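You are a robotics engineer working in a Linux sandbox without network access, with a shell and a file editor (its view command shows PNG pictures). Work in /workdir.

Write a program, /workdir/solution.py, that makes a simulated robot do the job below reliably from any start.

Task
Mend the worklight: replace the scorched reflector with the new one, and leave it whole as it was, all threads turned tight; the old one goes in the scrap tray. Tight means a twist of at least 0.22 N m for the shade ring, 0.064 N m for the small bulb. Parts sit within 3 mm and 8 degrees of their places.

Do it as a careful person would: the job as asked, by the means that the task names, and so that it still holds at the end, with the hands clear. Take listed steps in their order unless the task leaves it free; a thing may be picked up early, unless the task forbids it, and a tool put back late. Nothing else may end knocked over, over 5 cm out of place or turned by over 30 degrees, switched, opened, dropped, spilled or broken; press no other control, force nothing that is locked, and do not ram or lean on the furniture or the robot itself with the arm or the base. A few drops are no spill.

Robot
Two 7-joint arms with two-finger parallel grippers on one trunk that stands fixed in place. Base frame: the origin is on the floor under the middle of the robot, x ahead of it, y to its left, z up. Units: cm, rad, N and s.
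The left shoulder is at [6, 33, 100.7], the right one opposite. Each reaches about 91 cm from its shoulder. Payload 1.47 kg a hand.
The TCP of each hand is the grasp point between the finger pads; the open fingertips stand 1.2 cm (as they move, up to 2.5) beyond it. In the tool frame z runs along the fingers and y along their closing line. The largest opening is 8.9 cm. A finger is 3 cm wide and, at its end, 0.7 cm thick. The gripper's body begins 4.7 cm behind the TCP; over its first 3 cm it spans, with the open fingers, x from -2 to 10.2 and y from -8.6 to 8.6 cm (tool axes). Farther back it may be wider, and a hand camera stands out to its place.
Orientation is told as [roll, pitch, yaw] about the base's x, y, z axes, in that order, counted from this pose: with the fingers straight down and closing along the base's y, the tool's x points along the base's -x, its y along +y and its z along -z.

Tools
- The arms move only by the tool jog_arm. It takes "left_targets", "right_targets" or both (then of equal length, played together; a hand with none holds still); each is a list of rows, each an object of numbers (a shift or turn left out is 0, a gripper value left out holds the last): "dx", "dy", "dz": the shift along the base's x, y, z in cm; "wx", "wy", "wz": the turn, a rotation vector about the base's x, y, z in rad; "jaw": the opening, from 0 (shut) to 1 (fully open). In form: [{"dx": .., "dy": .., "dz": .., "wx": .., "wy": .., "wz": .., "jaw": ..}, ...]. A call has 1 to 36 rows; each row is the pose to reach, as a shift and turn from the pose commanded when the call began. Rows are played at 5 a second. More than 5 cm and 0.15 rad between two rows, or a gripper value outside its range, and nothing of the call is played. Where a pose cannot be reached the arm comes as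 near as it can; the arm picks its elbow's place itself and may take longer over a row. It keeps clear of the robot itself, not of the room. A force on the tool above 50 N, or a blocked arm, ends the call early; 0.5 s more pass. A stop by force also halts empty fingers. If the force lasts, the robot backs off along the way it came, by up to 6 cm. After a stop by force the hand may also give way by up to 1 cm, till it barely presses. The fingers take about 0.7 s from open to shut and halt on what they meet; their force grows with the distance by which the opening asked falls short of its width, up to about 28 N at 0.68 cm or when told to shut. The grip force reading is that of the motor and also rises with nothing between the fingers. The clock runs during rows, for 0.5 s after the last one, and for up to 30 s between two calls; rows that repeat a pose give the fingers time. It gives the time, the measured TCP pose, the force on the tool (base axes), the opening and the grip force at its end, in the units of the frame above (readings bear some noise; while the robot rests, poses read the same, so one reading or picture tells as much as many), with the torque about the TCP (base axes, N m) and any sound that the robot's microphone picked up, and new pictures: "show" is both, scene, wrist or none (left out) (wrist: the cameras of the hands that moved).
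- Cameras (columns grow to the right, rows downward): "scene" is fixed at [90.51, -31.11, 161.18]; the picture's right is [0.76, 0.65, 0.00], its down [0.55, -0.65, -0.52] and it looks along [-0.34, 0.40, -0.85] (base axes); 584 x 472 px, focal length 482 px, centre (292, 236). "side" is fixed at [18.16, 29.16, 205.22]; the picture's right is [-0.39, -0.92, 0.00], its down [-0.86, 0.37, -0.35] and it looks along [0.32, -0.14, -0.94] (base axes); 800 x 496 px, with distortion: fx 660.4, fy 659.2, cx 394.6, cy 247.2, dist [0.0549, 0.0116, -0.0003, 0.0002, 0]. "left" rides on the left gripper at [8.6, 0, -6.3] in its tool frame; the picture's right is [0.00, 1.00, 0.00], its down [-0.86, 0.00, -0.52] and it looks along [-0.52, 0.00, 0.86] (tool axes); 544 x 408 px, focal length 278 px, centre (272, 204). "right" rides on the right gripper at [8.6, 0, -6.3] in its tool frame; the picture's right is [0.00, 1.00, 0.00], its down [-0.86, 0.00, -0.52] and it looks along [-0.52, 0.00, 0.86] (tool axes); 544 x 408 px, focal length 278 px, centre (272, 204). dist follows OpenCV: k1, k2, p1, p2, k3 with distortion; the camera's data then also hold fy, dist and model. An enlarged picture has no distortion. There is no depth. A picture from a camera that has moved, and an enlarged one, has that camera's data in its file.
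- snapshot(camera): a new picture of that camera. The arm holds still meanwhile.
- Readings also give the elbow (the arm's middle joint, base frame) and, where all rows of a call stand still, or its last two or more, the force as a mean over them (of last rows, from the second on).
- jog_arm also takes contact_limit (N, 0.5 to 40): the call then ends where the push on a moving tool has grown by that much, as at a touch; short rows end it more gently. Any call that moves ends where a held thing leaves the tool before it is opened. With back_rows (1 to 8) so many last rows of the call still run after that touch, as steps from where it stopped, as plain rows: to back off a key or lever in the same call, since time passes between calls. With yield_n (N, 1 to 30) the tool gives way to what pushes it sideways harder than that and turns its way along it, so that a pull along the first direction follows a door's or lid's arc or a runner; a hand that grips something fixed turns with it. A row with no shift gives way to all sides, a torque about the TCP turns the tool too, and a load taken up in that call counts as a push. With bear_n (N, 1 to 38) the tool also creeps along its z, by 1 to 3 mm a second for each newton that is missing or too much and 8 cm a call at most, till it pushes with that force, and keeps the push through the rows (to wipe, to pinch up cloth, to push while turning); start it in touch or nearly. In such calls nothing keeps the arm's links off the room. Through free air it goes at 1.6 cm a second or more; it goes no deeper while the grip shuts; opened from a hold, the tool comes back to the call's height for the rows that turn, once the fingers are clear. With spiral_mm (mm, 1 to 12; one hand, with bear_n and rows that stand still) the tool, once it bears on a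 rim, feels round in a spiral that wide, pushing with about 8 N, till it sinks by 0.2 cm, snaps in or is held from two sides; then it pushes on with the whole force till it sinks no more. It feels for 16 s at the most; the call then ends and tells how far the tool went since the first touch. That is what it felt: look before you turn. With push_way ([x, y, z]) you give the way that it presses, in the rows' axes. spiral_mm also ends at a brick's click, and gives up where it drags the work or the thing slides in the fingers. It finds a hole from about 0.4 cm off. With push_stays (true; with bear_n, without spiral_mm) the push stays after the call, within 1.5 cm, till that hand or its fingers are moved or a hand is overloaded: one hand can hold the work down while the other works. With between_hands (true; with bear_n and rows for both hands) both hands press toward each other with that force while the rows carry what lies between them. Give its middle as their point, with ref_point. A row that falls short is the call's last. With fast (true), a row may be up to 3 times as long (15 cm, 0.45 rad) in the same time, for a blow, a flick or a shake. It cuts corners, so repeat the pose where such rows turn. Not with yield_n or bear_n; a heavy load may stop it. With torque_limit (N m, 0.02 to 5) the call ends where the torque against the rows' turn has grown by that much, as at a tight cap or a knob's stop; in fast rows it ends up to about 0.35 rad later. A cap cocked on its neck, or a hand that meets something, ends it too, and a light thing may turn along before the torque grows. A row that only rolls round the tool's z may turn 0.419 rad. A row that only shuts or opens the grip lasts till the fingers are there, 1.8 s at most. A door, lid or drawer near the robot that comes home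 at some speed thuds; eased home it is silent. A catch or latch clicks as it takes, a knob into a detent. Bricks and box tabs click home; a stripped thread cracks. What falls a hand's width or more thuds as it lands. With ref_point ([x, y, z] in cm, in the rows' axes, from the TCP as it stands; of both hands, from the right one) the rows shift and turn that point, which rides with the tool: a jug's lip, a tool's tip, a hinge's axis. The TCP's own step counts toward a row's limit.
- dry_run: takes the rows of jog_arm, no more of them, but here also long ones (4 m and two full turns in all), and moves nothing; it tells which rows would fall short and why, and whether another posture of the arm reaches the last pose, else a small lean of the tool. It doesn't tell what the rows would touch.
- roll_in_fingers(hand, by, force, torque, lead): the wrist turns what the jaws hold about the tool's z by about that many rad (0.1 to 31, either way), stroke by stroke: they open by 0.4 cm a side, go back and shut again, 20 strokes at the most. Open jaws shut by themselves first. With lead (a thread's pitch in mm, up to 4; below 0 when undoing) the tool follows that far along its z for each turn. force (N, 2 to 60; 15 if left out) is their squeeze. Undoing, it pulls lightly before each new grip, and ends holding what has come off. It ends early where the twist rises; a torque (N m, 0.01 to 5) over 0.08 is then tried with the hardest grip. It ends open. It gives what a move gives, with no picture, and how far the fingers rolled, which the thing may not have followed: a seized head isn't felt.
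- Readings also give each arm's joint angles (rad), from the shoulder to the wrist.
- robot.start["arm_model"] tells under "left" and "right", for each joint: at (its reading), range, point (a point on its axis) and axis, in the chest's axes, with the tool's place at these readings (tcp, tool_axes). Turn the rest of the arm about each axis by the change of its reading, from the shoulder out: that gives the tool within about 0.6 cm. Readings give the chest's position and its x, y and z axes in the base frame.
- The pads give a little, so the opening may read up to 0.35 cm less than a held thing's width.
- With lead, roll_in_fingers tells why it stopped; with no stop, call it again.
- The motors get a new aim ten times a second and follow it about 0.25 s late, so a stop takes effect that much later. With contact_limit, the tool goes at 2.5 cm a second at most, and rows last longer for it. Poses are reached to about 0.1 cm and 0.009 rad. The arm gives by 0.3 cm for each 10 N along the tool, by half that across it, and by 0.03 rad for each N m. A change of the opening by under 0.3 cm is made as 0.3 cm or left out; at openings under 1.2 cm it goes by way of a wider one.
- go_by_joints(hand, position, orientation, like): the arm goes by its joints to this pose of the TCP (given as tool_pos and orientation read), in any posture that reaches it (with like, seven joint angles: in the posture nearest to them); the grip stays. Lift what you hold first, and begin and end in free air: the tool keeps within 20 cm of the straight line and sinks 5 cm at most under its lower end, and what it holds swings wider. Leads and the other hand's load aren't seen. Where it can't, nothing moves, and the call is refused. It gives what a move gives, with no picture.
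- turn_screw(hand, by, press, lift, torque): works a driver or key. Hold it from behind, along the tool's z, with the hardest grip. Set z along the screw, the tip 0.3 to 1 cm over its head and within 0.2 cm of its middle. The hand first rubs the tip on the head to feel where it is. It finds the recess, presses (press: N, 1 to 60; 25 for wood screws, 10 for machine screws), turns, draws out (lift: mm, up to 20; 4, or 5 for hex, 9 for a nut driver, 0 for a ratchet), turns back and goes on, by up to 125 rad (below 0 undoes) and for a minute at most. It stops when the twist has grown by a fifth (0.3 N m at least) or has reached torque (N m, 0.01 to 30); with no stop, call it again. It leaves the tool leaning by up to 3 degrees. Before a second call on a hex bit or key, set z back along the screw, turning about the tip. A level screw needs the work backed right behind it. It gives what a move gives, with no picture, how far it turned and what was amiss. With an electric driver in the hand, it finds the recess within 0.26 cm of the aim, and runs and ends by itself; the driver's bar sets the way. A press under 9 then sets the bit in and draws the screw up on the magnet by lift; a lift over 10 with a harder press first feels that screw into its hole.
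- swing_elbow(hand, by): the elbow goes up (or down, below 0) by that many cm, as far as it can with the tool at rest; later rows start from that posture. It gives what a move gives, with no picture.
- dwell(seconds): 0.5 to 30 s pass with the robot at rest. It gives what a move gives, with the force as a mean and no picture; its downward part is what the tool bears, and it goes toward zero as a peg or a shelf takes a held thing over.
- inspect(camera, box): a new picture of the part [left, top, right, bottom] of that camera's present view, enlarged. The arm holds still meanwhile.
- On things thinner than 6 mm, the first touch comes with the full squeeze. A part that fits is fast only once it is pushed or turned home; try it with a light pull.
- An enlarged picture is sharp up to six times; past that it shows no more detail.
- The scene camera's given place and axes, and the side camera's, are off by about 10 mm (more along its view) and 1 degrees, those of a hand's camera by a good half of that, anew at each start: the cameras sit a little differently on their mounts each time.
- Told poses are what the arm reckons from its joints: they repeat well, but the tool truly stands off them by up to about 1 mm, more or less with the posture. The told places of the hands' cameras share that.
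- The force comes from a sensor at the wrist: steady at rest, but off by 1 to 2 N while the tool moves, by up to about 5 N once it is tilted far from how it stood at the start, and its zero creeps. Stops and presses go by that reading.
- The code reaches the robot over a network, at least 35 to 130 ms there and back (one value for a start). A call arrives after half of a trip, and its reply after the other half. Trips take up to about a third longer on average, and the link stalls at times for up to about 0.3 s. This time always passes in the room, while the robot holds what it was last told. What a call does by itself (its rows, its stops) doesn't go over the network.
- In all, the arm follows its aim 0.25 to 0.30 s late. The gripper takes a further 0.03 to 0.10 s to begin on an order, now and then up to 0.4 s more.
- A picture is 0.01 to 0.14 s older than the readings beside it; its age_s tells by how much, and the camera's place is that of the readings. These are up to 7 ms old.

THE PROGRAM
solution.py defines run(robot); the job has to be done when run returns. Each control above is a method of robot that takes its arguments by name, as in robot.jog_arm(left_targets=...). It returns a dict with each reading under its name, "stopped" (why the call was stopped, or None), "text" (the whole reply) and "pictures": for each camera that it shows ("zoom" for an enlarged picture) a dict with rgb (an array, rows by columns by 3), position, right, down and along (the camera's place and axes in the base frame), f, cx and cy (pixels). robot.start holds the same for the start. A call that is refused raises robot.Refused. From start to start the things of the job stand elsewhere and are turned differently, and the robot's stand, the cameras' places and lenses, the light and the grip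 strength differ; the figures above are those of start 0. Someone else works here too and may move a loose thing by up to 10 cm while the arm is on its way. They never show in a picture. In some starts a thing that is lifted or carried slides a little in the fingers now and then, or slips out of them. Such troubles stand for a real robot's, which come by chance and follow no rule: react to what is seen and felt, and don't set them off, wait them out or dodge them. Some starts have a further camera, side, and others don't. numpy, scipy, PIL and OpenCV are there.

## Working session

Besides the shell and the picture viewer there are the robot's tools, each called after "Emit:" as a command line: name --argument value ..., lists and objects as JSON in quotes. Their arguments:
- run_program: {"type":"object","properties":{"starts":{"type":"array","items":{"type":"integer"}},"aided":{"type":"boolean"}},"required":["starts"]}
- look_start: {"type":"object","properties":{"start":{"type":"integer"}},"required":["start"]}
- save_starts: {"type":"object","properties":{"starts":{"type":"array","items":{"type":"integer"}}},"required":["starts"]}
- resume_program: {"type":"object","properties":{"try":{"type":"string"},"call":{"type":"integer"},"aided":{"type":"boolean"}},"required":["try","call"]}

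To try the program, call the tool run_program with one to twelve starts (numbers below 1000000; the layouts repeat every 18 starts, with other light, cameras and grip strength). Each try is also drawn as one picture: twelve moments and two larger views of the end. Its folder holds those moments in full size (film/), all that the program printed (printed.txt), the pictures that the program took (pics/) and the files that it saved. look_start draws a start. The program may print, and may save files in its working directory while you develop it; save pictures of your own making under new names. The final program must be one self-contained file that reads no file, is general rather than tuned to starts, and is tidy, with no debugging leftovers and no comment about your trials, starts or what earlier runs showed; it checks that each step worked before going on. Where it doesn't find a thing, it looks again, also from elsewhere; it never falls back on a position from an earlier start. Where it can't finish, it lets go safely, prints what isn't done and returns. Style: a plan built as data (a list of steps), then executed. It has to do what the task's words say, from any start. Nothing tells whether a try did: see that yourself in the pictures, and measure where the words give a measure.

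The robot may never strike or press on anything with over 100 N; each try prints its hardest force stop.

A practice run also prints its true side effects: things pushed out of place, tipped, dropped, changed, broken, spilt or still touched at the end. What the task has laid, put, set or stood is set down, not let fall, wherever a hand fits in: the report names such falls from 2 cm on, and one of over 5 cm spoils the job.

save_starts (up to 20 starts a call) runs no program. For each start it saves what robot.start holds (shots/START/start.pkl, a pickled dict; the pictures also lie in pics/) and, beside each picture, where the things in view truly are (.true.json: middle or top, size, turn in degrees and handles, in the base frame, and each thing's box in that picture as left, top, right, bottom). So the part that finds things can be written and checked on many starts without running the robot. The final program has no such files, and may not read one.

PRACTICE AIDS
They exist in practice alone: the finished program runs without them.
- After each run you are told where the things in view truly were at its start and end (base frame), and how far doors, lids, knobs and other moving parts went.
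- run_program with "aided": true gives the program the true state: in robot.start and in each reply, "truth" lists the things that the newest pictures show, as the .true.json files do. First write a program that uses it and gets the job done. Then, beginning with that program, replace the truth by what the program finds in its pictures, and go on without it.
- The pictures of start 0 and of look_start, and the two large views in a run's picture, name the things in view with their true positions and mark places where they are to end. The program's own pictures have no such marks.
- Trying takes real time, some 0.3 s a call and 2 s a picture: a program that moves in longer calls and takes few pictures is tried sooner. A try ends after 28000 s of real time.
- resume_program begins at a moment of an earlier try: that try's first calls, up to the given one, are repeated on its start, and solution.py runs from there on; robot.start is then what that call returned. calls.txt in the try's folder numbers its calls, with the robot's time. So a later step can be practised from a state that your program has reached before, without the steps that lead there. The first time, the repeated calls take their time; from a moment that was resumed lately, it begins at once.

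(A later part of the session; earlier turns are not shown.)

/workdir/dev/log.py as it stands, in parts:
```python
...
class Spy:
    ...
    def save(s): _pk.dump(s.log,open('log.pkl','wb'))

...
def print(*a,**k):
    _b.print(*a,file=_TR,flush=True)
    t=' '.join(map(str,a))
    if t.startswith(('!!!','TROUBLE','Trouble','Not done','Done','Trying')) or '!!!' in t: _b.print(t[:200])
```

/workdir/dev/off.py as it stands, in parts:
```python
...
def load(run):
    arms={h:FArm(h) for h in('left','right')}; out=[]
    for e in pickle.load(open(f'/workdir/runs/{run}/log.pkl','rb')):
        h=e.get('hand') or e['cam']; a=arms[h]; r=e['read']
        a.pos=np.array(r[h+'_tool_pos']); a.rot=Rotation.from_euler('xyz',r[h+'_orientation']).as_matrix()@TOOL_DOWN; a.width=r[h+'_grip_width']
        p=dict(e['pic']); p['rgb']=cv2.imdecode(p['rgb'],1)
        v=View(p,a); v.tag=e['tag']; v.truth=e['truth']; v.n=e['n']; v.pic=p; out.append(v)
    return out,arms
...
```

```bash
cd /workdir && sed -n 1000,1635p solution.py
```

```text
    def locate(self, views, thing, span):
        group = self.group(thing)
        return locate(views, group, span, self.blockers(group))

    def fit_mount(self, arm, views, height_doubt):
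        """Work out from views of the lamp where it stands, and how the camera truly sits on the hand."""
        things, home, seen = [self.old, self.guard], self.stand.foot, []
        shifts = np.concatenate([level_shifts(3.0, 0.25) + rise * UP for rise in np.arange(-3.6, 3.7, 0.6)])
        for view in views:
            self.set_lamp(home)
            scores = search(view, things, shifts, 0.18)
            shifter(things, np.eye(3))(shifts[scores.argmax()])
            fit_edges(sightings_of([view], things), shifter(things, np.eye(3)), [0.5] * 3, [0.4, 0.25, 0.15])
            seen.append(self.old.foot - self.old.seat * UP - home)
        doubts = np.array([2.0, 2.0, height_doubt, 0.8, 0.8, 0.8])
        effects = np.vstack([np.hstack([np.eye(3), -view.tool_rot]) for view in views])
        first = np.linalg.solve(effects.T @ effects + np.diag((0.2 / doubts) ** 2), effects.T @ np.concatenate(seen))
        mount = arm.mount.copy()

        def apply(values):
            self.set_lamp(home + first[:3] + values[:3])
            arm.mount = mount + np.concatenate([first[3:] + values[3:6], values[6:]])

        apply(np.zeros(9))
        spreads = [*np.minimum(doubts, 0.5), 0.012, 0.012, 0.012]
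        if np.mean(fit_edges(sightings_of(views, things, [self.bulb]), apply, spreads, [0.3, 0.2, 0.12, 0.1])) < 0.4:
            arm.mount = mount
            self.set_lamp(home)
            raise Trouble(f"the {arm.hand} camera does not make out the lamp")

    def fit_height(self, view, part):
        """How far up its thread a part on the lamp stands."""
        others = [thing for thing in self.lamp() if thing is not part]
        locate([view], others, 0.6, [part])
        part.foot, part.axis = self.stand.foot + part.seat * UP, UP
        shifts = np.arange(-0.1, 2.3, 0.1)[:, None] * UP
        part.foot = part.foot + shifts[search(view, [part], shifts, 0.1, others).argmax()]
        fit_edges(sightings_of([view], [part], others), shifter([part], np.eye(3)), [0.02, 0.02, 0.2], [0.2, 0.12])
        return part.foot[2] - self.table - part.seat

    def spot_on_lamp(self, view, part):
        """Look whether a part has dropped onto the socket; tells whether it has."""
        self.fit_height(view, part)
        if search(view, [part], np.zeros((1, 3)), 0.13, self.lamp())[0] > 1.1 * part.shape.likeness:
            part.place = "lamp"
        return part.place == "lamp"

    def guesses(self, view, part):
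        """The places and ways of resting, one for each patch of the table, that fit the view best."""
        tile = np.array([(x, y, 0) for x in np.arange(-3, 3.1, 0.25) for y in np.arange(-3, 3.1, 0.25)])
        middles = grid_at(self.table)[::12, ::12].reshape(-1, 3)
        near = middles[view.shows(middles) & (np.linalg.norm(middles - view.eye, axis=1) < 60)]
        ruled_out = shadow(view, self.things(), self.table + 2, margin=1.0)
        if self.bench:
            ruled_out |= clearance(~self.bench.bare) > 3
        for middle, (height, axis) in product(near, part.shape.rests):
            guess = Thing(part.name, part.shape, middle + height * UP, axis)
            scores = search(view, [guess], tile, 0.16)
            guess.foot = guess.foot + tile[scores.argmax()]
            if not ruled_out[cells_of(guess.middle)] and guess.has_its_tone(view):
                yield scores.max(), guess, view

    def hunt(self, views, part):
        """Look for a part all over the table, standing or lying; tells whether it was found."""
        guesses = sorted((entry for view in views for entry in self.guesses(view, part)), key=lambda entry: entry[0])
        best = 0.85 * part.shape.likeness
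        for _, guess, view in guesses[-16:]:
            if self.tray and self.tray.covers(-1.0)[cells_of(guess.foot)]:
                guess.foot = guess.foot + TRAY_FLOOR * UP
            refine([view], [guess])
            misses = sum(level_gap(guess.foot, place) < 2 for place in part.not_at)
            score = search(view, [guess], np.zeros((1, 3)), 0.16)[0] * 0.85 ** misses
            if score > best:
                best, part.foot, part.axis, part.place = score, guess.foot, guess.axis, "table"
        return part.place == "table"


# ---------------------------------------------------------------- the work

class Job:
    SURVEY = [(53, 13), (53, 36), (53, 59)], [(46, 6), (46, 29), (46, 52)], [(58, 18), (58, 41), (58, 62)]
    CAMERA_LEAN = 0.54

    def __init__(self, robot):
        link = Link(robot)
        self.arms = [Arm(link, hand) for hand in ("left", "right")]
        self.scene = Scene()
        self.overviews, self.rounds = [], 0

    # -- getting about

    def safe_height(self, part=None):
        """A height for the TCP at which the fingers, and what they hold, pass over the things of the job."""
        top = max(thing.hull()[:, 2].max() for thing in self.scene.things())
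        return top + 1.3 + max(fingertip(0), part.hold.depth if part else 0)

    def load_of(self, arm):
        return next((part for part in self.scene.parts if part.place == "hand" and part.hold.arm is arm), None)

    def rest(self, arm):
        """Park an arm high up on its own side."""
        spot = np.array([56.0, 55.0 * arm.side, 101.0])
        if np.linalg.norm(arm.pos - spot) > 3:
            arm.travel(spot, tool_rotation(arm.yaw_at(spot, np.pi)), 98.0)
        if arm.twisted:
            arm.untwist()

    def make_room_for(self, arm):
        for other in self.arms:
            if other is not arm or arm.twisted:
                self.rest(other)

    def yaw_for(self, hold, part, foot, rise, tops, yaws=(), axis=UP):
        """A turn of the hand at which it reaches this place and keeps clear of all else, or None."""
        arm = hold.arm
        if level_gap(foot, arm.shoulder) > arm.span + arm.hand_length:
            return None
        if axis[2] > 0.7:
            yaws = [*yaws, *(arm.yaw_at(foot, np.pi + sign * 0.2 * k) for k in range(13) for sign in (1, -1))]
        for yaw in yaws:
            pos, rot = hold.pose(foot, yaw, axis)
            reached = min(arm.spare_reach(pos, rot), arm.spare_reach(pos + rise * UP, rot)) > 0.4
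            if reached and hand_fits(tops, self.scene.table, pos, rot, part.opening):
                return yaw
        return None

    def obstacles(self, but):
        """Height maps of all but these things, with ever smaller margins and ever lower guesses for the clutter."""
        scene = self.scene
        for margin, clutter_height in ((1.2, 25), (0.8, 25), (0.4, 25), (0.4, 8), (0.4, 3), (0.4, 0)):
            yield scene.bench.tops(scene.things(but), scene.tray, margin, clutter_height)

    def choose_place(self, hold, part, goal):
        """Where the part's foot is to go at this goal, and the turn of the hand that gets it there; or None."""
        scene, rise, but = self.scene, 4.5, [part]
        if not hold.can_stand:
            return self.choose_bed(hold, part) if goal == "table" else None
        if goal == "lamp":
            places, but = [scene.stand.foot + part.entry * UP], [part, *scene.lamp()]
        elif goal == "tray":
            places = scene.tray.foot + TRAY_FLOOR * UP + sorted(level_shifts(1.5, 0.75), key=np.linalg.norm)
        else:
            places, rise = self.resting_places(part), 9.0
        for tops, place in product(self.obstacles(but), places):
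            yaw = self.yaw_for(hold, part, place, rise, tops)
            if yaw is not None:
                return place, yaw
        return None

    def choose_bed(self, hold, part):
        """Foot, turn of the hand and axis for laying a part down so that a new grip can stand it up; or None."""
        places, next_hold = self.resting_places(part)[:200], part.hold_for(hold.arm, -0.8, lying=True)
        for tops, place, (height, axis) in product(self.obstacles([part]), places, part.shape.rests[1::2]):
            foot = at_height(place - axis * part.shape.height / 2, place[2] + height)
            if self.yaw_for(next_hold, part, foot, 6.0, tops, [0.0], axis) is not None:
                yaw = self.yaw_for(hold, part, foot, 6.0, tops, [0.0, np.pi], axis)
                if yaw is not None:
                    return foot, yaw, axis
        return None

    def resting_places(self, part):
        """Places on the table for this part, the best first."""
        scene = self.scene
        places, flaws = scene.bench.resting_places(part.shape.radius, scene.things([part]), scene.tray)
        return places[np.argsort(flaws + 0.25 * np.linalg.norm(places - scene.stand.foot, axis=1))]

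    # -- finding the way round the bench

    def survey(self):
        """Look over the table from high up and find the lamp."""
        scene, spots = self.scene, self.SURVEY[self.rounds % len(self.SURVEY)]
        self.rounds += 1
        self.overviews = []
        for arm in self.arms:
            self.make_room_for(arm)
            for x, y in spots:
                spot = np.array([x, y * arm.side, 114.0])
                arm.travel(spot, tool_rotation(np.pi, self.CAMERA_LEAN), 102.0, FULL_OPENING)
                self.overviews.append(arm.look())
            self.rest(arm)
        foot = find_green_base(self.overviews, table_height(self.overviews), REFLECTOR.radius)
        if foot is None:
            raise Trouble("the lamp is not to be seen")
        scene.set_lamp(foot)
        self.arms.sort(key=lambda arm: level_gap(arm.shoulder, foot))

    def circle_lamp(self, arm):
        """Three close views of the lamp, with the wrist rolled differently."""
        top, views = self.scene.guard.at(GUARD.height), []
        self.make_room_for(arm)
        for roll in (1.0, 3.1, 5.2):
            for lean in np.arange(0, 0.9, 0.1):
                rot = tool_rotation(arm.yaw_at(top, roll), lean, arm.outward(top))
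                if arm.spare_reach(top - 5.0 * rot[:, 2], rot) > 0.4:
                    break
            arm.travel(top - 5.0 * rot[:, 2], rot, top[2] + 4.0)
            views.append(arm.look())
        return views

    def calibrate(self):
        """Find how the cameras sit on the hands, and by a touch on the guard how high the table is."""
        scene, (near, far) = self.scene, self.arms
        far_views = self.circle_lamp(far)
        scene.fit_mount(far, far_views, 2.0)
        near_views = self.circle_lamp(near)
        scene.fit_mount(near, near_views, 1.0)
        top = self.touch_top(near, margin=2.2)
        scene.set_lamp(at_height(scene.stand.foot, top - GUARD.height - scene.guard.seat))
        scene.fit_mount(far, far_views, 0.01)
        scene.fit_mount(near, near_views, 0.01)
        near.move(near.pos + 2.5 * UP)

    def touch_top(self, arm, margin):
        """Put the shut fingers lightly on the guard's cap; gives its height."""
        top = self.scene.guard.at(GUARD.height)
        pos = top + (fingertip(0) + margin) * UP
        arm.move(pos, tool_rotation(arm.yaw_at(top, np.pi)), jaw=0, within=0.15)
        if not arm.feel(-2 * margin * UP, limit=2, step=0.12):
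            arm.move(pos)
            raise Trouble("the guard's cap was not felt")
        return arm.pos[2] - fingertip(0)

    def map_bench(self):
        """Pick out the new reflector, the tray and the bare parts of the table; else take other views."""
        scene = self.scene
        if scene.new.place == "unknown":
            scene.hunt(self.overviews, scene.new)
        scene.tray = find_tray(self.overviews, scene.table, scene.things())
        if scene.tray is None or scene.new.place == "unknown":
            foot = scene.stand.foot
            self.survey()
            scene.set_lamp(foot)
            raise Trouble("the tray or the new reflector is not to be seen")
        scene.bench = Bench(self.overviews, scene.table, scene.things(), scene.tray)

    def look_down_on(self, place, arm=None, roll=np.pi):
        """A view from well above a place."""
        arm = arm or min(self.arms, key=lambda arm: level_gap(arm.shoulder, place))
        self.make_room_for(arm)
        yaw = arm.yaw_at(place, roll)
        rot = tool_rotation(yaw, self.CAMERA_LEAN, yaw + np.pi)
        pos = at_height(place, self.scene.table + 24) + 1.0 * heading(yaw)
        arm.travel(arm.drawn_in(pos, rot), rot, pos[2], jaw=None if self.load_of(arm) else FULL_OPENING)
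        return arm.look()

    def find(self, part):
        """Look for a part that is not where it should be, first near there and then all about."""
        scene, last = self.scene, part.foot
        if level_gap(last, scene.stand.foot) < 7:
            if scene.spot_on_lamp(self.look_down_on(scene.stand.foot + [-12, 0, 0]), part):
                return
            part.foot = last
        for shift in ((0, 0), (0, 14), (0, -14), (-8, 30), (-8, -30)):
            if scene.hunt([self.look_down_on(last + [*shift, 0])], part):
                aside = 6 * np.sign(part.foot[1] - scene.stand.foot[1])
                if scene.locate([self.look_down_on(part.middle + [-3, aside, 0])], part, 0.8):
                    return
                part.not_at.append(part.foot)
                part.foot, part.place = last, "unknown"
        raise Trouble(f"the {part.name} is not to be seen")

    def find_lamp(self):
        scene = self.scene
        view = self.look_down_on(scene.stand.foot)
        if not scene.locate([view], scene.stand, 12.0):
            raise Trouble("the lamp is not to be seen")

    def find_tray(self):
        scene = self.scene
        for shift in (0, 12, -12):
            tray = find_tray([self.look_down_on(scene.tray.foot + [0, shift, 0])], scene.table, scene.things())
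            if tray:
                scene.tray = tray
                return
        raise Trouble("the tray is not to be seen")

    # -- taking

    def choose_grip(self, part, goal):
        """A hold and a turn of the hand that get at the part and at its goal, as upright as may be; or None."""
        yaws = [] if part.yaw is None else [part.yaw]
        if part.lying:
            yaws = [half + sway for sway in (0.0, 0.25, -0.25) for half in (0.0, np.pi)]
        sides = (1, -1) if part.aside else (1,)
        for tops, lean, arm, side in product(self.obstacles(self.scene.group(part)), part.leans, self.arms, sides):
            hold = part.hold_for(arm, lean, side, part.lying)
            yaw = self.yaw_for(hold, part, part.foot, 4.5, tops, yaws, part.axis)
            if yaw is not None and self.choose_place(hold, part, goal):
                return hold, yaw
        return None

    def sight(self, arm, part, leeway=np.inf):
        """Make sure that the part is still in its place, and set that place right."""
        before = part.foot
        found = self.scene.locate([arm.look()], part, 3.0)
        if found and level_gap(before, part.foot) < leeway:
            return
        if part.place != "lamp":
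< truncated lines 299-302 >
...       elif not found:
            arm.rise(self.safe_height())
            self.find_lamp()
        raise Trouble(f"the {part.name} is no longer where it was")

    def take(self, part, goal):
        """Grip a part where it is, free it from the lamp if it is on it, and lift it."""
        grip = self.choose_grip(part, goal)
        if grip is None:
            raise Trouble(f"no hand gets at the {part.name}")
        hold, yaw = grip
        arm = hold.arm
        self.make_room_for(arm)
        pos, rot = hold.pose(part.foot, yaw, part.axis)
        arm.travel(arm.drawn_in(at_height(pos, part.hover), rot), rot, self.safe_height(), part.opening, within=0.15)
        self.sight(arm, part, leeway=1.2)
        pos, rot = hold.pose(part.foot, yaw, part.axis)
        arm.move(at_height(pos, arm.pos[2]), rot, within=0.1)
        if arm.sweep(pos, rot, 1.0, contact_limit=4)["stopped"]:
            part.blocked_leans.append(hold.lean)
            self.sight(arm, part, leeway=0.5)
            raise Trouble(f"the fingers met something on the way to the {part.name}")
        self.sight(arm, part, leeway=0.5)
        arm.move(*hold.pose(part.foot, yaw, part.axis), within=0.08)
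        self.close_on(arm, part)
        if part.place == "lamp":
            self.release_from_lamp(arm, part)
            height = self.safe_height(part)
        else:
            self.scene.locate([arm.look()], part, 0.6)
            part.note_hold(arm)
            part.place, height = "hand", arm.pos[2] + 3.0
        part.yaw, part.not_at, part.blocked_leans = None, [], []
        arm.rise(max(height, arm.pos[2] + 2.0), step=0.8)
        self.check_hold(part)

    def close_on(self, arm, part):
        arm.set_jaw(part.width + 0.6, part.width + 0.3, part.width, 0, 0, 0)
        if not self.grips(arm, part):
            raise Trouble(f"the fingers did not get hold of the {part.name}")

    @staticmethod
    def grips(arm, part):
        return -min(0.5, 0.6 * part.width) < arm.width - part.width < 0.4

    def centre_on(self, arm, part):
        """Set the open fingers squarely round a part on the lamp, with the wrist in the middle of its range."""
        arm.set_jaw(part.opening, part.opening)
        foot = at_height(self.scene.stand.foot, part.foot[2])
        arm.move(*part.hold_for(arm).pose(foot, arm.yaw_at(foot, np.pi)), within=0.08)

    def release_from_lamp(self, arm, part):
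        if part.thread:
            self.unscrew(arm, part)
            part.foot = arm.pos - (part.grip + 0.15) * UP
        part.note_hold(arm)
        if part is self.scene.guard:
            self.unclip(arm)
        part.place = "hand"

    def unscrew(self, arm, part):
        for _ in range(5):
            _, why = arm.roll(by=-30, force=part.thread.squeeze, lead=-0.85 * part.thread.pitch)
            if "come off" in why:
                return
            self.scene.fit_height(arm.look(), part)
            self.centre_on(arm, part)
        raise Trouble(f"the {part.name} does not come off its thread")

    @staticmethod
    def unclip(arm):
        """Draw the guard up with a slowly growing pull, rocking it if it sticks; the lamp is not to come along."""
        start = arm.pos[2]
        for k in range(20):
            rock = 0.02 * (-1) ** k * (arm.force[2] < -5) * arm.rot[:, 1]
            arm.nudge(0.12 * UP * (arm.force[2] > -8 - 0.7 * k), rock, hold=2)
            if arm.pos[2] > start + 0.3 and arm.force[2] > -2:
                return
            if arm.pos[2] > start + 0.3 and arm.force[2] < -8:
                break
        arm.nudge(hold=8, bear_n=1.5)
        raise Trouble("the guard does not come off")

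    def check_hold(self, part):
        """Look how the part lies in the fingers now."""
        arm = part.hold.arm
        part.follow_hand()
        view = arm.look()
        if not (self.grips(arm, part) and find_held(view, part)):
            part.follow_hand()
            raise Trouble(f"the {part.name} is not in the hand as it should be")
        fit_held([view, arm.look_closer(view, part.hull())], part, [0.2, 0.12, 0.1])
        part.note_hold(arm)

    # -- putting

    def lower(self, part, foot, yaw, rise, axis=UP):
        """Bring the held part over a place and down until it touches; gives how far above the place that is."""
        arm = part.hold.arm
        pos, rot = part.hold.pose(foot, yaw, axis)
        arm.travel(pos + rise * UP, rot, self.safe_height(part), within=0.15)
        self.check_hold(part)
        pos, rot = part.hold.pose(foot, yaw, axis)
        arm.move(at_height(pos, max(arm.pos[2], pos[2] + rise - 0.5)), rot, within=0.08)
        first = foot[2] + 0.6 if foot[2] < self.scene.table + 4 else self.scene.table + STAND.height + 0.4
        if not arm.sweep(pos + (first - foot[2]) * UP, rot, 0.4, contact_limit=3)["stopped"]:
            arm.move(pos + (first - foot[2]) * UP, rot, within=0.06)
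            if not arm.feel((foot[2] - first - 1.0) * UP, limit=2, step=0.1):
                raise Trouble(f"the {part.name} touched nothing")
        if not self.grips(arm, part):
            raise Trouble(f"the {part.name} slipped out")
        part.follow_hand()
        return part.foot[2] - foot[2]

    def let_go(self, part, place):
        """Open the fingers gently, rise, and look that the part has stayed."""
        arm = part.hold.arm
        arm.set_jaw(part.width + 0.2, part.width + 0.6, part.opening, part.opening)
        part.place, part.hold = place, None
        arm.rise(part.hover, step=1.5)
        self.sight(arm, part, leeway=1.2)

    def put(self, part, goal):
        way = self.choose_place(part.hold, part, goal)
        if way is None:
            if goal != "table":
                self.put(part, "table")
            raise Trouble(f"the hand does not get the {part.name} to the {goal}")
        {"table": self.put_on_table, "tray": self.put_in_tray, "lamp": self.put_on_lamp}[goal](part, *way)

    def put_on_table(self, part, foot, yaw, axis=UP):
        if abs(self.lower(part, foot, yaw, 3.0, axis)) > 0.45:
            self.scene.bench.bare &= distances_from(foot) > 2
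            raise Trouble(f"the {part.name} did not come down on the bare table")
        part.foot, part.axis, part.yaw = at_height(part.foot, foot[2]), axis, yaw
        self.let_go(part, "table")

    def put_in_tray(self, part, foot, yaw):
        if abs(self.lower(part, foot, yaw, 4.5)) > 0.8:
            self.find_tray()
            raise Trouble(f"the {part.name} did not come down on the tray's floor")
        part.foot, part.axis = at_height(part.foot, foot[2]), UP
        self.let_go(part, "tray")
        self.find_tray()
        if not self.scene.tray.covers(-5.0)[cells_of(part.foot)]:
            part.place = "table"
            raise Trouble(f"the {part.name} is not in the tray")

    def put_on_lamp(self, part, foot, yaw):
        """Set the held part on the socket, and make it fast."""
        scene, arm = self.scene, part.hold.arm
        rise = self.safe_height(part) - part.hold.depth - foot[2]
        pos, rot = part.hold.pose(foot, yaw)
        aside = rot @ ([-3, 12 * np.sign(part.hold.foot[1]), 0] if part.aside else [-5, 0, 0])
        arm.travel(arm.drawn_in(pos + rise * UP + at_height(aside, 0), rot), rot, self.safe_height(part))
        self.aim_at_socket(arm, part)
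        self.insert(arm, part, yaw, rise)
        if part.thread:
            part.place = "lamp"
            self.screw_down(arm, part)
            self.tighten(arm, part)
        self.let_go(part, "lamp")
        if part is scene.guard:
            self.snap_home(arm)

    def aim_at_socket(self, arm, part):
        """Look past the held part to see just where the socket is."""
        scene, view = self.scene, arm.look()
        part.follow_hand()
        if not scene.locate([view], scene.stand, 3.0) and not scene.locate([view], scene.stand, 12.0):
            raise Trouble("the lamp is not to be seen")
        core = [thing for thing in scene.lamp() if thing.shape in (STAND, RING)]
        close = arm.look_closer(view, np.concatenate([thing.hull(7.0 * (thing is scene.stand)) for thing in core]))
        refine([close], core, scene.blockers(core))
        scene.set_lamp(scene.stand.foot)

    def insert(self, arm, part, yaw, rise):
        """Get the part over or into the socket: straight down, else by a light push, else by feeling round.

        If none of these works, the part is set aside, to be gripped afresh.
        """
        foot = self.scene.stand.foot + part.entry * UP
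        short = self.lower(part, foot, yaw, rise)
        for search_options in ({}, dict(spiral_mm=4)):
            if 0.3 < short < 2.6:
                arm.nudge(hold=8, bear_n=5, push_way=[0, 0, -1], **search_options)
                part.follow_hand()
                short = part.foot[2] - foot[2]
        if not -0.8 < short < 0.35:
            arm.rise(self.safe_height(part), step=1.0)
            self.put(part, "table")
            raise Trouble(f"the {part.name} did not go onto the lamp")
        part.foot, part.axis = foot, UP

    def screw_down(self, arm, part):
        """Run the part down its thread until it is snug, and look that it has come to its seat."""
        thread = part.thread
        for _ in range(4):
            self.centre_on(arm, part)
            _, why = arm.roll(by=30, force=thread.squeeze, lead=thread.pitch, torque=thread.snug)
            short = self.scene.fit_height(arm.look(), part)
            if "twist" in why:
                break
        if short > 0.3:
            raise Trouble(f"the {part.name} did not run down its thread")
        self.scene.set_lamp(self.scene.stand.foot)

    def tighten(self, arm, part):
        """Turn on in small steps until the wrist feels the twist, bearing down so that the lamp stays put."""
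        thread = part.thread
        for _ in range(3):
            self.centre_on(arm, part)
            slack = arm.twist
            self.close_on(arm, part)
            arm.nudge(hold=4, bear_n=thread.push)
            for _ in range(int(1.2 / thread.step)):
                arm.nudge(spin=-thread.step * UP, steps=2, hold=2, bear_n=thread.push)
                if arm.twist - slack > thread.tight:
                    arm.nudge(hold=5, bear_n=1)
                    return
        raise Trouble(f"the {part.name} does not get tight")

    def snap_home(self, arm):
        """Press on the guard's cap until it snaps in, and feel that it stands no higher than it should."""
        scene = self.scene
        for push in (24, 30, 36):
            self.touch_top(arm, margin=1.2)
            snapped = heard(arm.nudge(hold=12, bear_n=push), "snap")
            arm.nudge(hold=6, bear_n=1.5)
            proud = arm.pos[2] - fingertip(0) - scene.table - scene.guard.seat - GUARD.height
            arm.move(arm.pos + 2.5 * UP)
            if proud < (0.2 if snapped else 0.05):
                scene.set_lamp(scene.stand.foot)
                return
        raise Trouble("the guard does not snap home")

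    # -- whole steps

    def bring(self, name, goal):
        """Get a part from wherever it is now to its goal."""
        part = getattr(self.scene, name)
        for other in self.scene.parts:
            if other.place == "hand" and (other is not part or abs(other.hold.lean) > 0.7):
                self.put(other, "table")
        if part.place == "unknown":
            self.find(part)
        if part.place == goal == "table":
            return
        if part.place == "table":
            self.make_ready(part, goal)
        if part.place != "hand":
            if goal == "tray":
                self.find_tray()
            self.take(part, goal)
        self.put(part, goal)

    def make_ready(self, part, goal):
        """Stand a part that lies or is hemmed in on a better place; if need be, first clear its neighbours away."""
        loose = [other for other in self.scene.parts if other.place == "table" and other is not part]
        loose.sort(key=lambda other: level_gap(other.foot, part.foot))
        near = (other for other in loose if level_gap(other.foot, part.foot) < 20 and self.choose_grip(other, "table"))
        for _ in range(5):
            if not part.lying and self.choose_grip(part, goal):
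                return
            chosen = part if self.choose_grip(part, "table") else next(near, None)
            if chosen is None:
                break
            self.take(chosen, "table")
            self.put(chosen, "table")
        part.place = "unknown"
        part.not_at.append(part.foot)
        raise Trouble(f"no hand gets at the {part.name}")

    def recover(self):
        """After trouble: see what the hands still hold, and get them clear."""
        for arm in self.arms:
            part = self.load_of(arm)
            if part and not self.grips(arm, part):
                part.follow_hand()
                part.place, part = "unknown", None
            if not part and arm.width < FULL_OPENING - 1:
                arm.set_jaw(*[min(arm.width + 1.5, FULL_OPENING)] * 3)
            arm.rise(self.safe_height(part), step=1.0)
            if arm.twisted:
                self.rest(arm)

    def clear_hands(self):
        for part in self.scene.parts:
            if part.place == "hand":
                self.put(part, "table")
        for arm in self.arms:
            self.rest(arm)


# ---------------------------------------------------------------- the plan

PLAN = [
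    ("find the lamp", Job.survey, ()),
    ("calibrate the cameras", Job.calibrate, ()),
    ("find the tray, the new reflector and room on the table", Job.map_bench, ()),
    ("take off the guard", Job.bring, ("guard", "table")),
    ("unscrew the bulb", Job.bring, ("bulb", "table")),
    ("unscrew the shade ring", Job.bring, ("ring", "table")),
    ("put the scorched reflector in the scrap tray", Job.bring, ("old", "tray")),
    ("put on the new reflector", Job.bring, ("new", "lamp")),
    ("screw the shade ring tight", Job.bring, ("ring", "lamp")),
    ("screw the bulb tight", Job.bring, ("bulb", "lamp")),
    ("snap on the guard", Job.bring, ("guard", "lamp")),
    ("take the hands clear", Job.clear_hands, ()),
]
ATTEMPTS = 7


def carry_out(job, action, arguments):
    """Do one step, starting afresh after any trouble; tells whether it got done."""
    for attempt in range(ATTEMPTS):
        try:
            if attempt:
                job.recover()
            action(job, *arguments)
            return True
        except (Trouble, ValueError) as trouble:
            print(f"Trouble: {trouble}.")
    return False


def run(robot):
    job = Job(robot)
    for number, (_, action, arguments) in enumerate(PLAN):
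        if not carry_out(job, action, arguments):
            carry_out(job, Job.recover, ())
            carry_out(job, Job.clear_hands, ())
            print("Not done: " + "; ".join(words for words, _, _ in PLAN[number:]) + ".")
            return
    print("Done: the worklight is whole again, and the scorched reflector is in the tray.")
```

View /workdir/runs/046_start303/film.png

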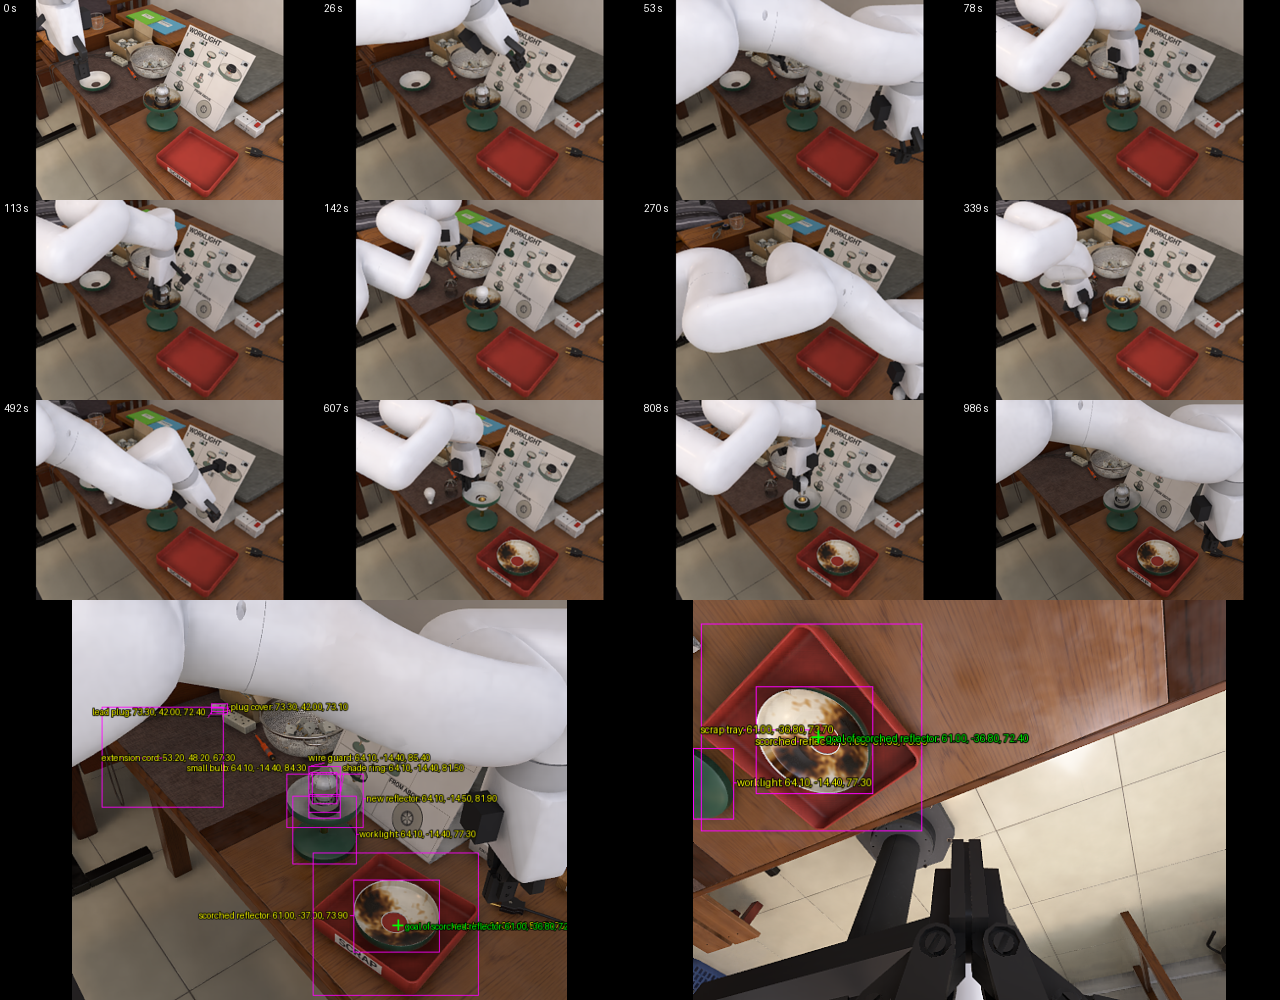

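```bash
cd /workdir && ls runs/046_start303 runs/046_start303/pics | head -120 && cut -c1-200 runs/046_start303/calls.txt | sed -n 75,190p
```

```text
runs/046_start303:
calls.txt
film
film.png
pics
printed.txt
solution.py

runs/046_start303/pics:
000_left.json
000_left.png
000_right.json
000_right.png
000_scene.json
000_scene.png
000_side.json
000_side.png
007_left.json
007_left.png
009_left.json
009_left.png
011_left.json
011_left.png
016_right.json
016_right.png
019_right.json
019_right.png
021_right.json
021_right.png
028_left.json
028_left.png
031_left.json
031_left.png
033_left.json
033_left.png
042_right.json
042_right.png
044_right.json
044_right.png
047_right.json
047_right.png
055_right.json
055_right.png
058_right.json
058_right.png
067_right.json
067_right.png
068_zoom.json
068_zoom.png
073_right.json
073_right.png
074_zoom.json
074_zoom.png
084_right.json
084_right.png
089_right.json
089_right.png
093_right.json
093_right.png
098_right.json
098_right.png
105_right.json
105_right.png
106_zoom.json
106_zoom.png
112_right.json
112_right.png
113_zoom.json
113_zoom.png
122_right.json
122_right.png
123_zoom.json
123_zoom.png
132_right.json
132_right.png
133_zoom.json
133_zoom.png
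143_right.json
143_right.png
144_zoom.json
144_zoom.png
153_right.json
153_right.png
154_zoom.json
154_zoom.png
163_right.json
163_right.png
164_zoom.json
164_zoom.png
172_right.json
172_right.png
176_right.json
176_right.png
179_right.json
179_right.png
184_right.json
184_right.png
190_right.json
190_right.png
191_zoom.json
191_zoom.png
196_right.json
196_right.png
197_zoom.json
197_zoom.png
209_right.json
209_right.png
213_right.json
213_right.png
215_right.json
215_right.png
218_right.json
218_right.png
222_right.json
222_right.png
223_zoom.json
223_zoom.png
226_right.json
226_right.png
227_zoom.json
75 220.7 s roll_in_fingers
76 220.8 s snapshot
77 222.0 s jog_arm
78 226.6 s jog_arm
79 227.9 s jog_arm
80 236.7 s roll_in_fingers
81 238.1 s jog_arm
82 238.2 s snapshot
83 239.2 s inspect
84 240.5 s jog_arm
85 245.1 s jog_arm
86 247.3 s jog_arm
87 251.8 s jog_arm
88 251.9 s snapshot
89 252.7 s inspect
90 253.6 s jog_arm
91 255.6 s jog_arm
92 256.4 s jog_arm
93 260.3 s jog_arm
94 263.7 s jog_arm
95 265.0 s jog_arm
96 269.6 s jog_arm
97 269.6 s snapshot
98 270.6 s inspect
99 271.5 s jog_arm
100 273.5 s jog_arm
101 274.4 s jog_arm
102 278.2 s jog_arm
103 281.6 s jog_arm
104 283.2 s jog_arm
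105 287.7 s jog_arm
106 287.8 s snapshot
107 288.6 s inspect
108 289.5 s jog_arm
109 290.3 s jog_arm
110 292.3 s jog_arm
111 293.1 s jog_arm
112 297.3 s jog_arm
113 300.8 s jog_arm
114 304.9 s jog_arm
115 309.4 s jog_arm
116 309.4 s snapshot
117 310.3 s inspect
118 311.2 s jog_arm
119 313.2 s jog_arm
120 314.1 s jog_arm
121 318.1 s jog_arm
122 321.5 s jog_arm
123 326.4 s jog_arm
124 330.9 s jog_arm
125 331.0 s snapshot
126 331.8 s inspect
127 332.7 s jog_arm
128 334.8 s jog_arm
129 335.6 s jog_arm
130 339.4 s jog_arm
131 342.8 s jog_arm
132 345.2 s jog_arm
133 349.7 s jog_arm
134 349.8 s snapshot
135 350.6 s inspect
136 351.5 s jog_arm
137 353.9 s jog_arm
138 354.7 s jog_arm
139 357.1 s jog_arm
140 359.2 s jog_arm
141 360.8 s jog_arm
142 360.9 s snapshot
143 362.8 s jog_arm
144 366.4 s jog_arm
145 367.2 s jog_arm
146 367.3 s snapshot
147 368.4 s jog_arm
148 370.6 s jog_arm
149 370.7 s snapshot
150 371.7 s jog_arm
151 374.1 s jog_arm
152 440.1 s roll_in_fingers
153 440.2 s snapshot
154 441.4 s jog_arm
155 446.2 s jog_arm
156 447.6 s jog_arm
157 456.4 s roll_in_fingers
158 457.8 s jog_arm
159 457.9 s snapshot
160 459.4 s inspect
161 464.6 s jog_arm
162 467.3 s jog_arm
163 471.8 s jog_arm
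164 471.8 s snapshot
165 473.4 s inspect
166 474.2 s jog_arm
167 475.1 s jog_arm
168 475.9 s jog_arm
169 476.8 s jog_arm
170 478.8 s jog_arm
171 479.6 s jog_arm
172 480.5 s jog_arm
173 481.3 s jog_arm
174 483.3 s jog_arm
175 485.0 s jog_arm
176 486.2 s jog_arm
177 486.3 s snapshot
178 488.8 s jog_arm
179 491.6 s jog_arm
180 491.8 s snapshot
181 495.5 s jog_arm
182 495.6 s snapshot
183 496.5 s jog_arm
184 498.9 s jog_arm
185 499.0 s snapshot
186 499.9 s jog_arm
187 502.4 s jog_arm
188 504.0 s jog_arm
189 504.1 s snapshot
190 505.1 s inspect
```

```bash
cd /workdir && ls dev && cat dev/build.sh && cat dev/buildf.sh
```

```text
build.sh
buildf.sh
clean_031.py
clean_042.py
e1.py
e10.py
e11.py
e12.py
e13.py
e14.py
e15.py
e16.py
e17.py
e2.py
e3.py
e4.py
e5.py
e6.py
e7.py
e8.py
e9.py
ed.py
faults.py
holds.py
lib0.py
log.py
mkheld.py
mkset.py
model.py
moved.py
off.py
ortho.py
p.sh
q.sh
set.pkl
sh.py
shm.py
sk1.py
spy2.py
t1.py
t10.py
t11.py
t12.py
t13.py
t14.py
t15.py
t16.py
t17.py
t18.py
t19.py
t2.py
t20.py
t21.py
t22.py
t23.pkl
t23.py
t24.py
t25.py
t26.py
t27.py
t28.py
t29.py
t3.py
t30.py
t31.py
t4.py
t5.py
t6.py
t7.py
t8.py
t9.py
undo.py
#!/bin/bash
cd /workdir
{ cat src/*.py dev/log.py
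echo "_JOBM='survey map_bench find find_lamp find_tray choose_grip sight check_hold lower aim_at_socket insert tighten unscrew screw_down snap_home let_go make_ready'.split(); _SCENEM='fit_mount fit_height hunt spot_on_lamp'.split()"
cat dev/spy2.py; } > solution.py
python -c "import solution" && rm -f trace.txt
#!/bin/bash
cd /workdir; dev/build.sh; cat dev/faults.py >> solution.py; echo "_FAULTS=$1" >> solution.py; python -c "import solution" && rm -f trace.txt
```

```bash
cd /workdir && python - <<'E'
from PIL import Image
import json
d='runs/046_start303/pics/'
names=['089_right','093_right','098_right','105_right','106_zoom','113_zoom','123_zoom','133_zoom','144_zoom','154_zoom','164_zoom','172_right']
W,H=408,306
im=Image.new('RGB',(W*4,H*3))
for i,n in enumerate(names):
    p=Image.open(d+n+'.png').convert('RGB').resize((W,H))
    im.paste(p,((i%4)*W,(i//4)*H))
    j=json.load(open(d+n+'.json'))
    print(n,{k:j[k] for k in j if k in('position','f')})
im.save('/tmp/m303.png')
E
```

```text
089_right {'position': [70.63, -8.49, 98.58], 'f': 277.8}
093_right {'position': [70.64, -8.52, 92.37], 'f': 277.8}
098_right {'position': [55.98, -17.27, 93.33], 'f': 277.8}
105_right {'position': [55.82, -16.95, 96.64], 'f': 277.8}
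106_zoom {'position': [55.82, -16.95, 96.61], 'f': 629.7}
113_zoom {'position': [69.8, -63.24, 86.97], 'f': 619.4}
123_zoom {'position': [69.4, -62.99, 86.93], 'f': 616.0}
133_zoom {'position': [69.28, -62.77, 86.91], 'f': 616.0}
144_zoom {'position': [71.85, -48.25, 87.08], 'f': 609.4}
154_zoom {'position': [52.9, 3.79, 87.03], 'f': 609.4}
164_zoom {'position': [60.9, 13.89, 87.01], 'f': 563.9}
172_right {'position': [60.13, 13.11, 90.14], 'f': 277.8}
```

View /tmp/m303.png

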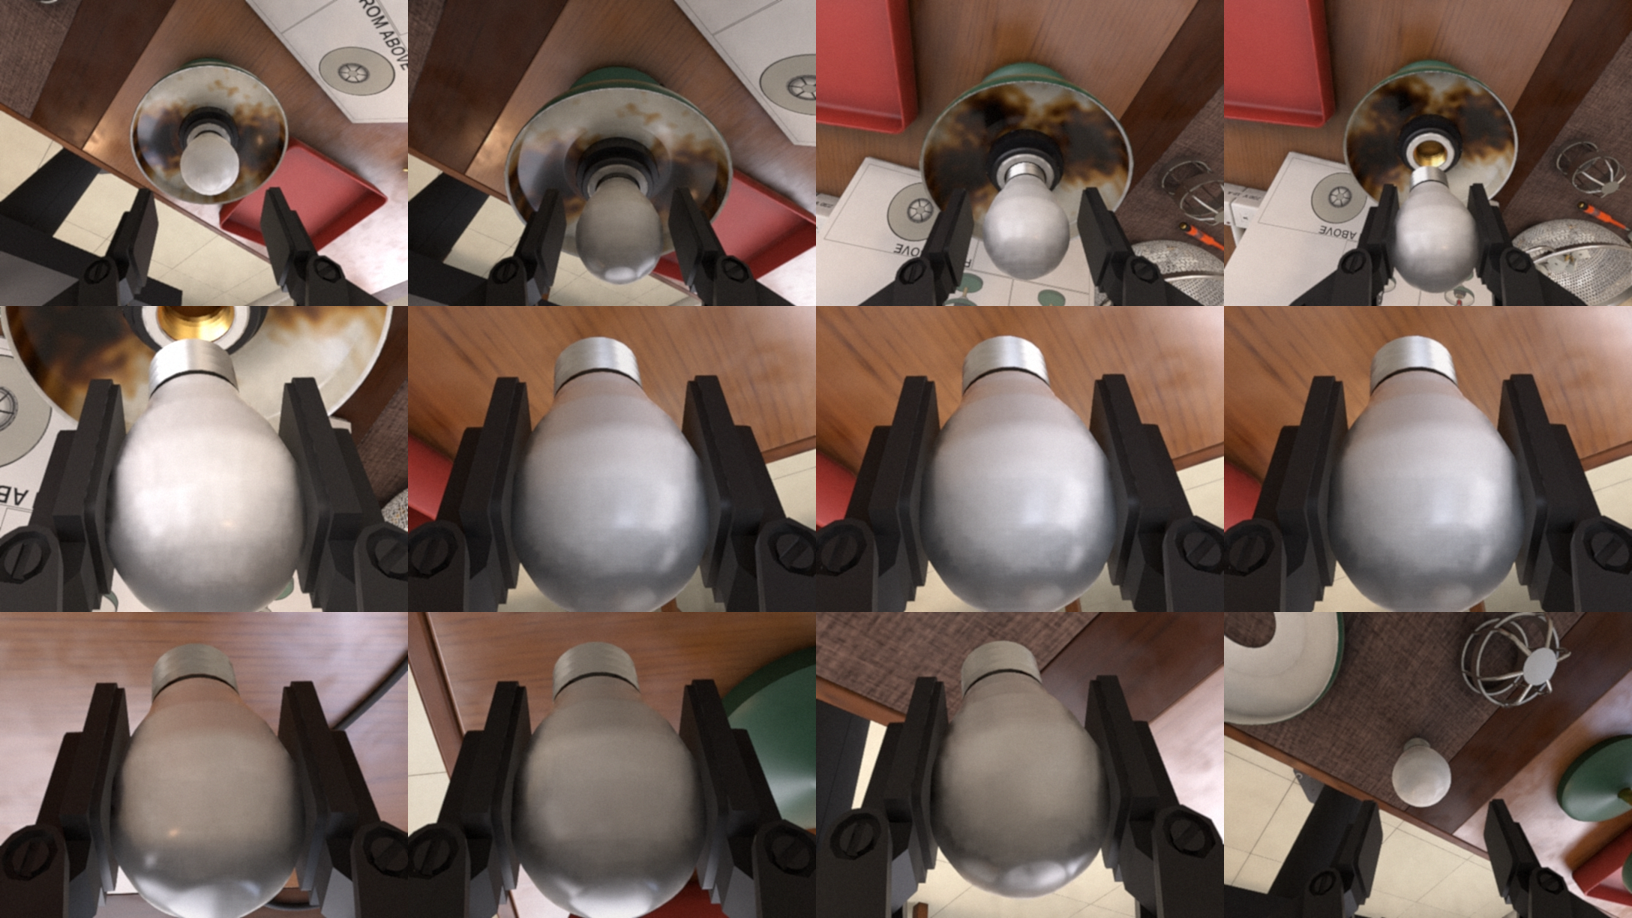

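```bash
cd /workdir && cp solution.py dev/clean_046.py && cat dev/spy2.py dev/log.py dev/holds.py dev/mkheld.py | head -220; cat runs/046_start303/printed.txt; cat runs/046_start303/pics/113_zoom.json
```

```text
# ---- development: trace methods and compare with the truth
HH={'worklight':10.6,'scorched reflector':3,'new reflector':3,'shade ring':1.9,'small bulb':7.35,'wire guard':7.25}
_S={}
def angle_between(a,b): return float(np.arctan2(np.linalg.norm(np.cross(a,b)),a@b))
def _cmp(t):
    spy=_S['spy']; d=spy.T.get(t.name)
    if not d or t.name not in HH: return ''
    e=t.at(HH[t.name]/2)-np.array(d['centre']); ti=np.degrees(angle_between(t.axis,UP))
    return f"{t.name[:9]}@{t.foot} {getattr(t,'place','')} err{e} tilt {ti:.0f}/{d['tilt']}"+(' ???' if np.linalg.norm(e)>.4 else '')
def _wrap(cls,name):
    raw=cls.__dict__[name]; static=isinstance(raw,staticmethod); f=raw.__func__ if static else raw
    def g(*a,**k):
        spy=_S['spy']; ts=[x for x in a if isinstance(x,Thing)]; old=spy.tag; spy.tag=name+':'+(ts[0].name if ts else '')
        t0=_tm.process_time()
        try: r=f(*a,**k)
        finally: spy.tag=old
        if name in('fit_mount','aim_at_socket','find_lamp','survey'): ts=[_S['job'].scene.stand]
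        x=''
        if name=='check_hold': x=f'hold {ts[0].hold.foot} {ts[0].hold.axis[:2]*100}'
        if name=='fit_mount': x=f'{a[1].hand} {a[1].mount[:3]} {a[1].mount[3:]*100}'
        if name in('find_tray','map_bench'): d=spy.T.get('scrap tray'); tr=_S['job'].scene.tray; x=f"{tr.foot} {np.degrees(tr.yaw):.0f} true {d and (d['centre'],d['yaw'])}"
        if name=='choose_grip' and r: x=f'{r[0].arm.hand} {r[0].foot} {r[0].axis}'
        print(name.upper(),_cmp(ts[0]) if ts else '',round(float(r),2) if isinstance(r,(float,bool,np.floating,np.bool_)) else '',x,f'cpu{_tm.process_time()-t0:.0f}' if _tm.process_time()-t0>3 else '')
        return r
    g.__name__=name; setattr(cls,name,staticmethod(g) if static else g)
for _n in _JOBM: _wrap(Job,_n)
for _n in _SCENEM: _wrap(Scene,_n)
PLAN=[(w,getattr(Job,a.__name__),b) for w,a,b in PLAN]
_init=Job.__init__
def _i(self,robot): _init(self,robot); _S['job']=self
Job.__init__=_i
_rec=Job.recover
def _r(self):
    spy=_S['spy']; spy.tag='recover'
    if spy.start.get('truth'):
        spy.snapshot(camera='scene')
        print('TRUTH',' | '.join(f"{n[:9]} {spy.T[n]['centre']} t{spy.T[n]['tilt']} y{spy.T[n]['yaw']}" for n in HH if n in spy.T))
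    _rec(self)
Job.recover=_r
_run=run
def run(robot):
    spy=_S['spy']=Spy(robot)
    try: _run(spy)
    finally: spy.save(); _pk.dump({a.hand:a.mount for a in _S['job'].arms},open('mounts.pkl','wb'))

# ---- development harness
import pickle as _pk, time as _tm
np.set_printoptions(precision=2,suppress=True)
class Spy:
    def __init__(s,robot):
        s._r=robot; s.start=robot.start; s.Refused=robot.Refused; s.log=[]; s.T={}; s.last=robot.start; s.n=0; s.tag=''; s.verbose=True
        s._see(robot.start)
    def _see(s,r):
        for t in r.get('truth') or []:
            if 'centre' in t: s.T[t['name']]=t
    def c(s,n): return np.array(s.T[n]['centre'])
    def __getattr__(s,name):
        def f(**kw):
            r=getattr(s._r,name)(**kw); s.n+=1; s._see(r)
            if 'left_tool_pos' in r: s.last=r
            h=kw.get('hand') or kw.get('camera') or ('left' if 'left_targets' in kw else 'right')
            for cam,p in (r.get('pictures') or {}).items():
                q=dict(p); q['rgb']=cv2.imencode('.png',p['rgb'],[cv2.IMWRITE_PNG_COMPRESSION,1])[1]
                if h in('left','right'): s.log.append(dict(n=s.n,tag=s.tag,cam=cam,hand=h,pic=q,read={k:v for k,v in s.last.items() if k.startswith(h+'_')},truth={t['name']:t for t in r.get('truth') or [] if 'centre' in t}))
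            if s.verbose and name not in('snapshot','inspect') and h in('left','right'):
                ex=[l[:110] for l in r['text'].split('\n') if not l.startswith(('left_','right_','chest','clock')) and 'joints allow' not in l]
                o={k:v for k,v in kw.items() if not k.endswith('targets') and k!='hand'}
                print(f"   #{s.n} {name[:4]} {h[0]} t{r['clock']:.0f}",r[h+'_tool_pos'],r[h+'_orientation'],'F',r.get(h+'_mean force',r[h+'_wrist_force']),'T',r[h+'_wrist_torque'][2],'w',r[h+'_grip_width'],'j7',r[h+'_joint angles'][6],o or '',ex or '')
            return r
        return f
    def save(s): _pk.dump(s.log,open('log.pkl','wb'))

import builtins as _b
_TR=open('trace.txt','w')
def print(*a,**k):
    _b.print(*a,file=_TR,flush=True)
    t=' '.join(map(str,a))
    if t.startswith(('!!!','TROUBLE','Trouble','Not done','Done','Trying')) or '!!!' in t: _b.print(t[:200])
import sys,re,glob
for r in sorted(glob.glob(f'/workdir/runs/{sys.argv[1]}_start*')):
    out=[];last=None
    for l in open(r+'/trace.txt'):
        if l.startswith('CHOOSE_GRIP'): last=None
        if l.startswith('CHECK_HOLD'):
            m=re.search(r'hold \[(.*?)\] \[(.*?)\]',l); f=[float(x) for x in m[1].split()]; a=[float(x) for x in m[2].split()]
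            if last and (max(abs(x-y) for x,y in zip(f,last[0]))>.25 or max(abs(x-y) for x,y in zip(a,last[1]))>4): out.append(f"{l[11:20]} {last}->{f,a}")
            last=(f,a)
    print(r[-7:],*out,sep='\n   ')
# collect held views (wide+zoom) with the hold believed before and the truth
exec(open('/workdir/dev/off.py').read())
import re
S=[]
for r in sorted(glob.glob('/workdir/runs/03[3589]_start*')+glob.glob('/workdir/runs/04[0134]_start*')):
    if not os.path.exists(r+'/mounts.pkl'): continue
    L=pickle.load(open(r+'/log.pkl','rb')); M=pickle.load(open(r+'/mounts.pkl','rb'))
    H=[l for l in open(r+'/trace.txt') if l.startswith(('CHECK_HOLD','CHOOSE_GRIP'))]
    holds=[];last=None
    for l in H:
        if l.startswith('CHOOSE'): last=None; continue
        m=re.search(r'hold \[(.*?)\] \[(.*?)\]',l); f,a=[np.array([float(x) for x in m[k].split()]) for k in (1,2)]
        holds.append((last,(f,a))); last=(f,a)
    P=[(a,b) for a,b in zip(L,L[1:]) if a['tag'].startswith('check_hold') and b['tag']==a['tag'] and b['cam']=='zoom']
    if len(P)!=len(holds): print('skip',r,len(P),len(holds)); continue
    for (a,b),(before,after) in zip(P,holds):
        name=a['tag'][11:]; t=b['truth'].get(name) or a['truth'].get(name); h=a['hand']; rd=a['read']
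        if not t or abs(after[1][0])>15: continue
        base=dict(hand=h,pos=np.array(rd[h+'_tool_pos']),rot=Rotation.from_euler('xyz',rd[h+'_orientation']).as_matrix()@TOOL_DOWN,w=rd[h+'_grip_width'],mount=M[h])
        S.append(dict(run=r.split('/')[-1],n=a['n'],name=name,t=t,before=before,after=after,views=[dict(base,pic=a['pic']),dict(base,pic=b['pic'])]))
print(len(S))
for k in ('small','wire','shade','new','scorc'): pickle.dump([s for s in S if s['name'].startswith(k)],open(f'/tmp/held_{k}.pkl','wb'))
Trouble: the small bulb touched nothing.
Trouble: the small bulb touched nothing.
Trouble: the small bulb did not come down on the bare table.
Trouble: the small bulb did not come down on the bare table.
Trouble: the small bulb did not come down on the bare table.
Trouble: the right arm was stopped: stopped in row 4 (right hand): the held thing left the tool; the commanded pose is now the measured one.
Done: the worklight is whole again, and the scorched reflector is in the tray.
{"position": [69.8, -63.24, 86.97], "right": [-0.4289, -0.9024, 0.0418], "down": [-0.7192, 0.3691, 0.5886], "along": [-0.5465, 0.2224, -0.8074], "f": 619.4, "cx": 249.7, "cy": 3.3, "age_s": 0.047}
```

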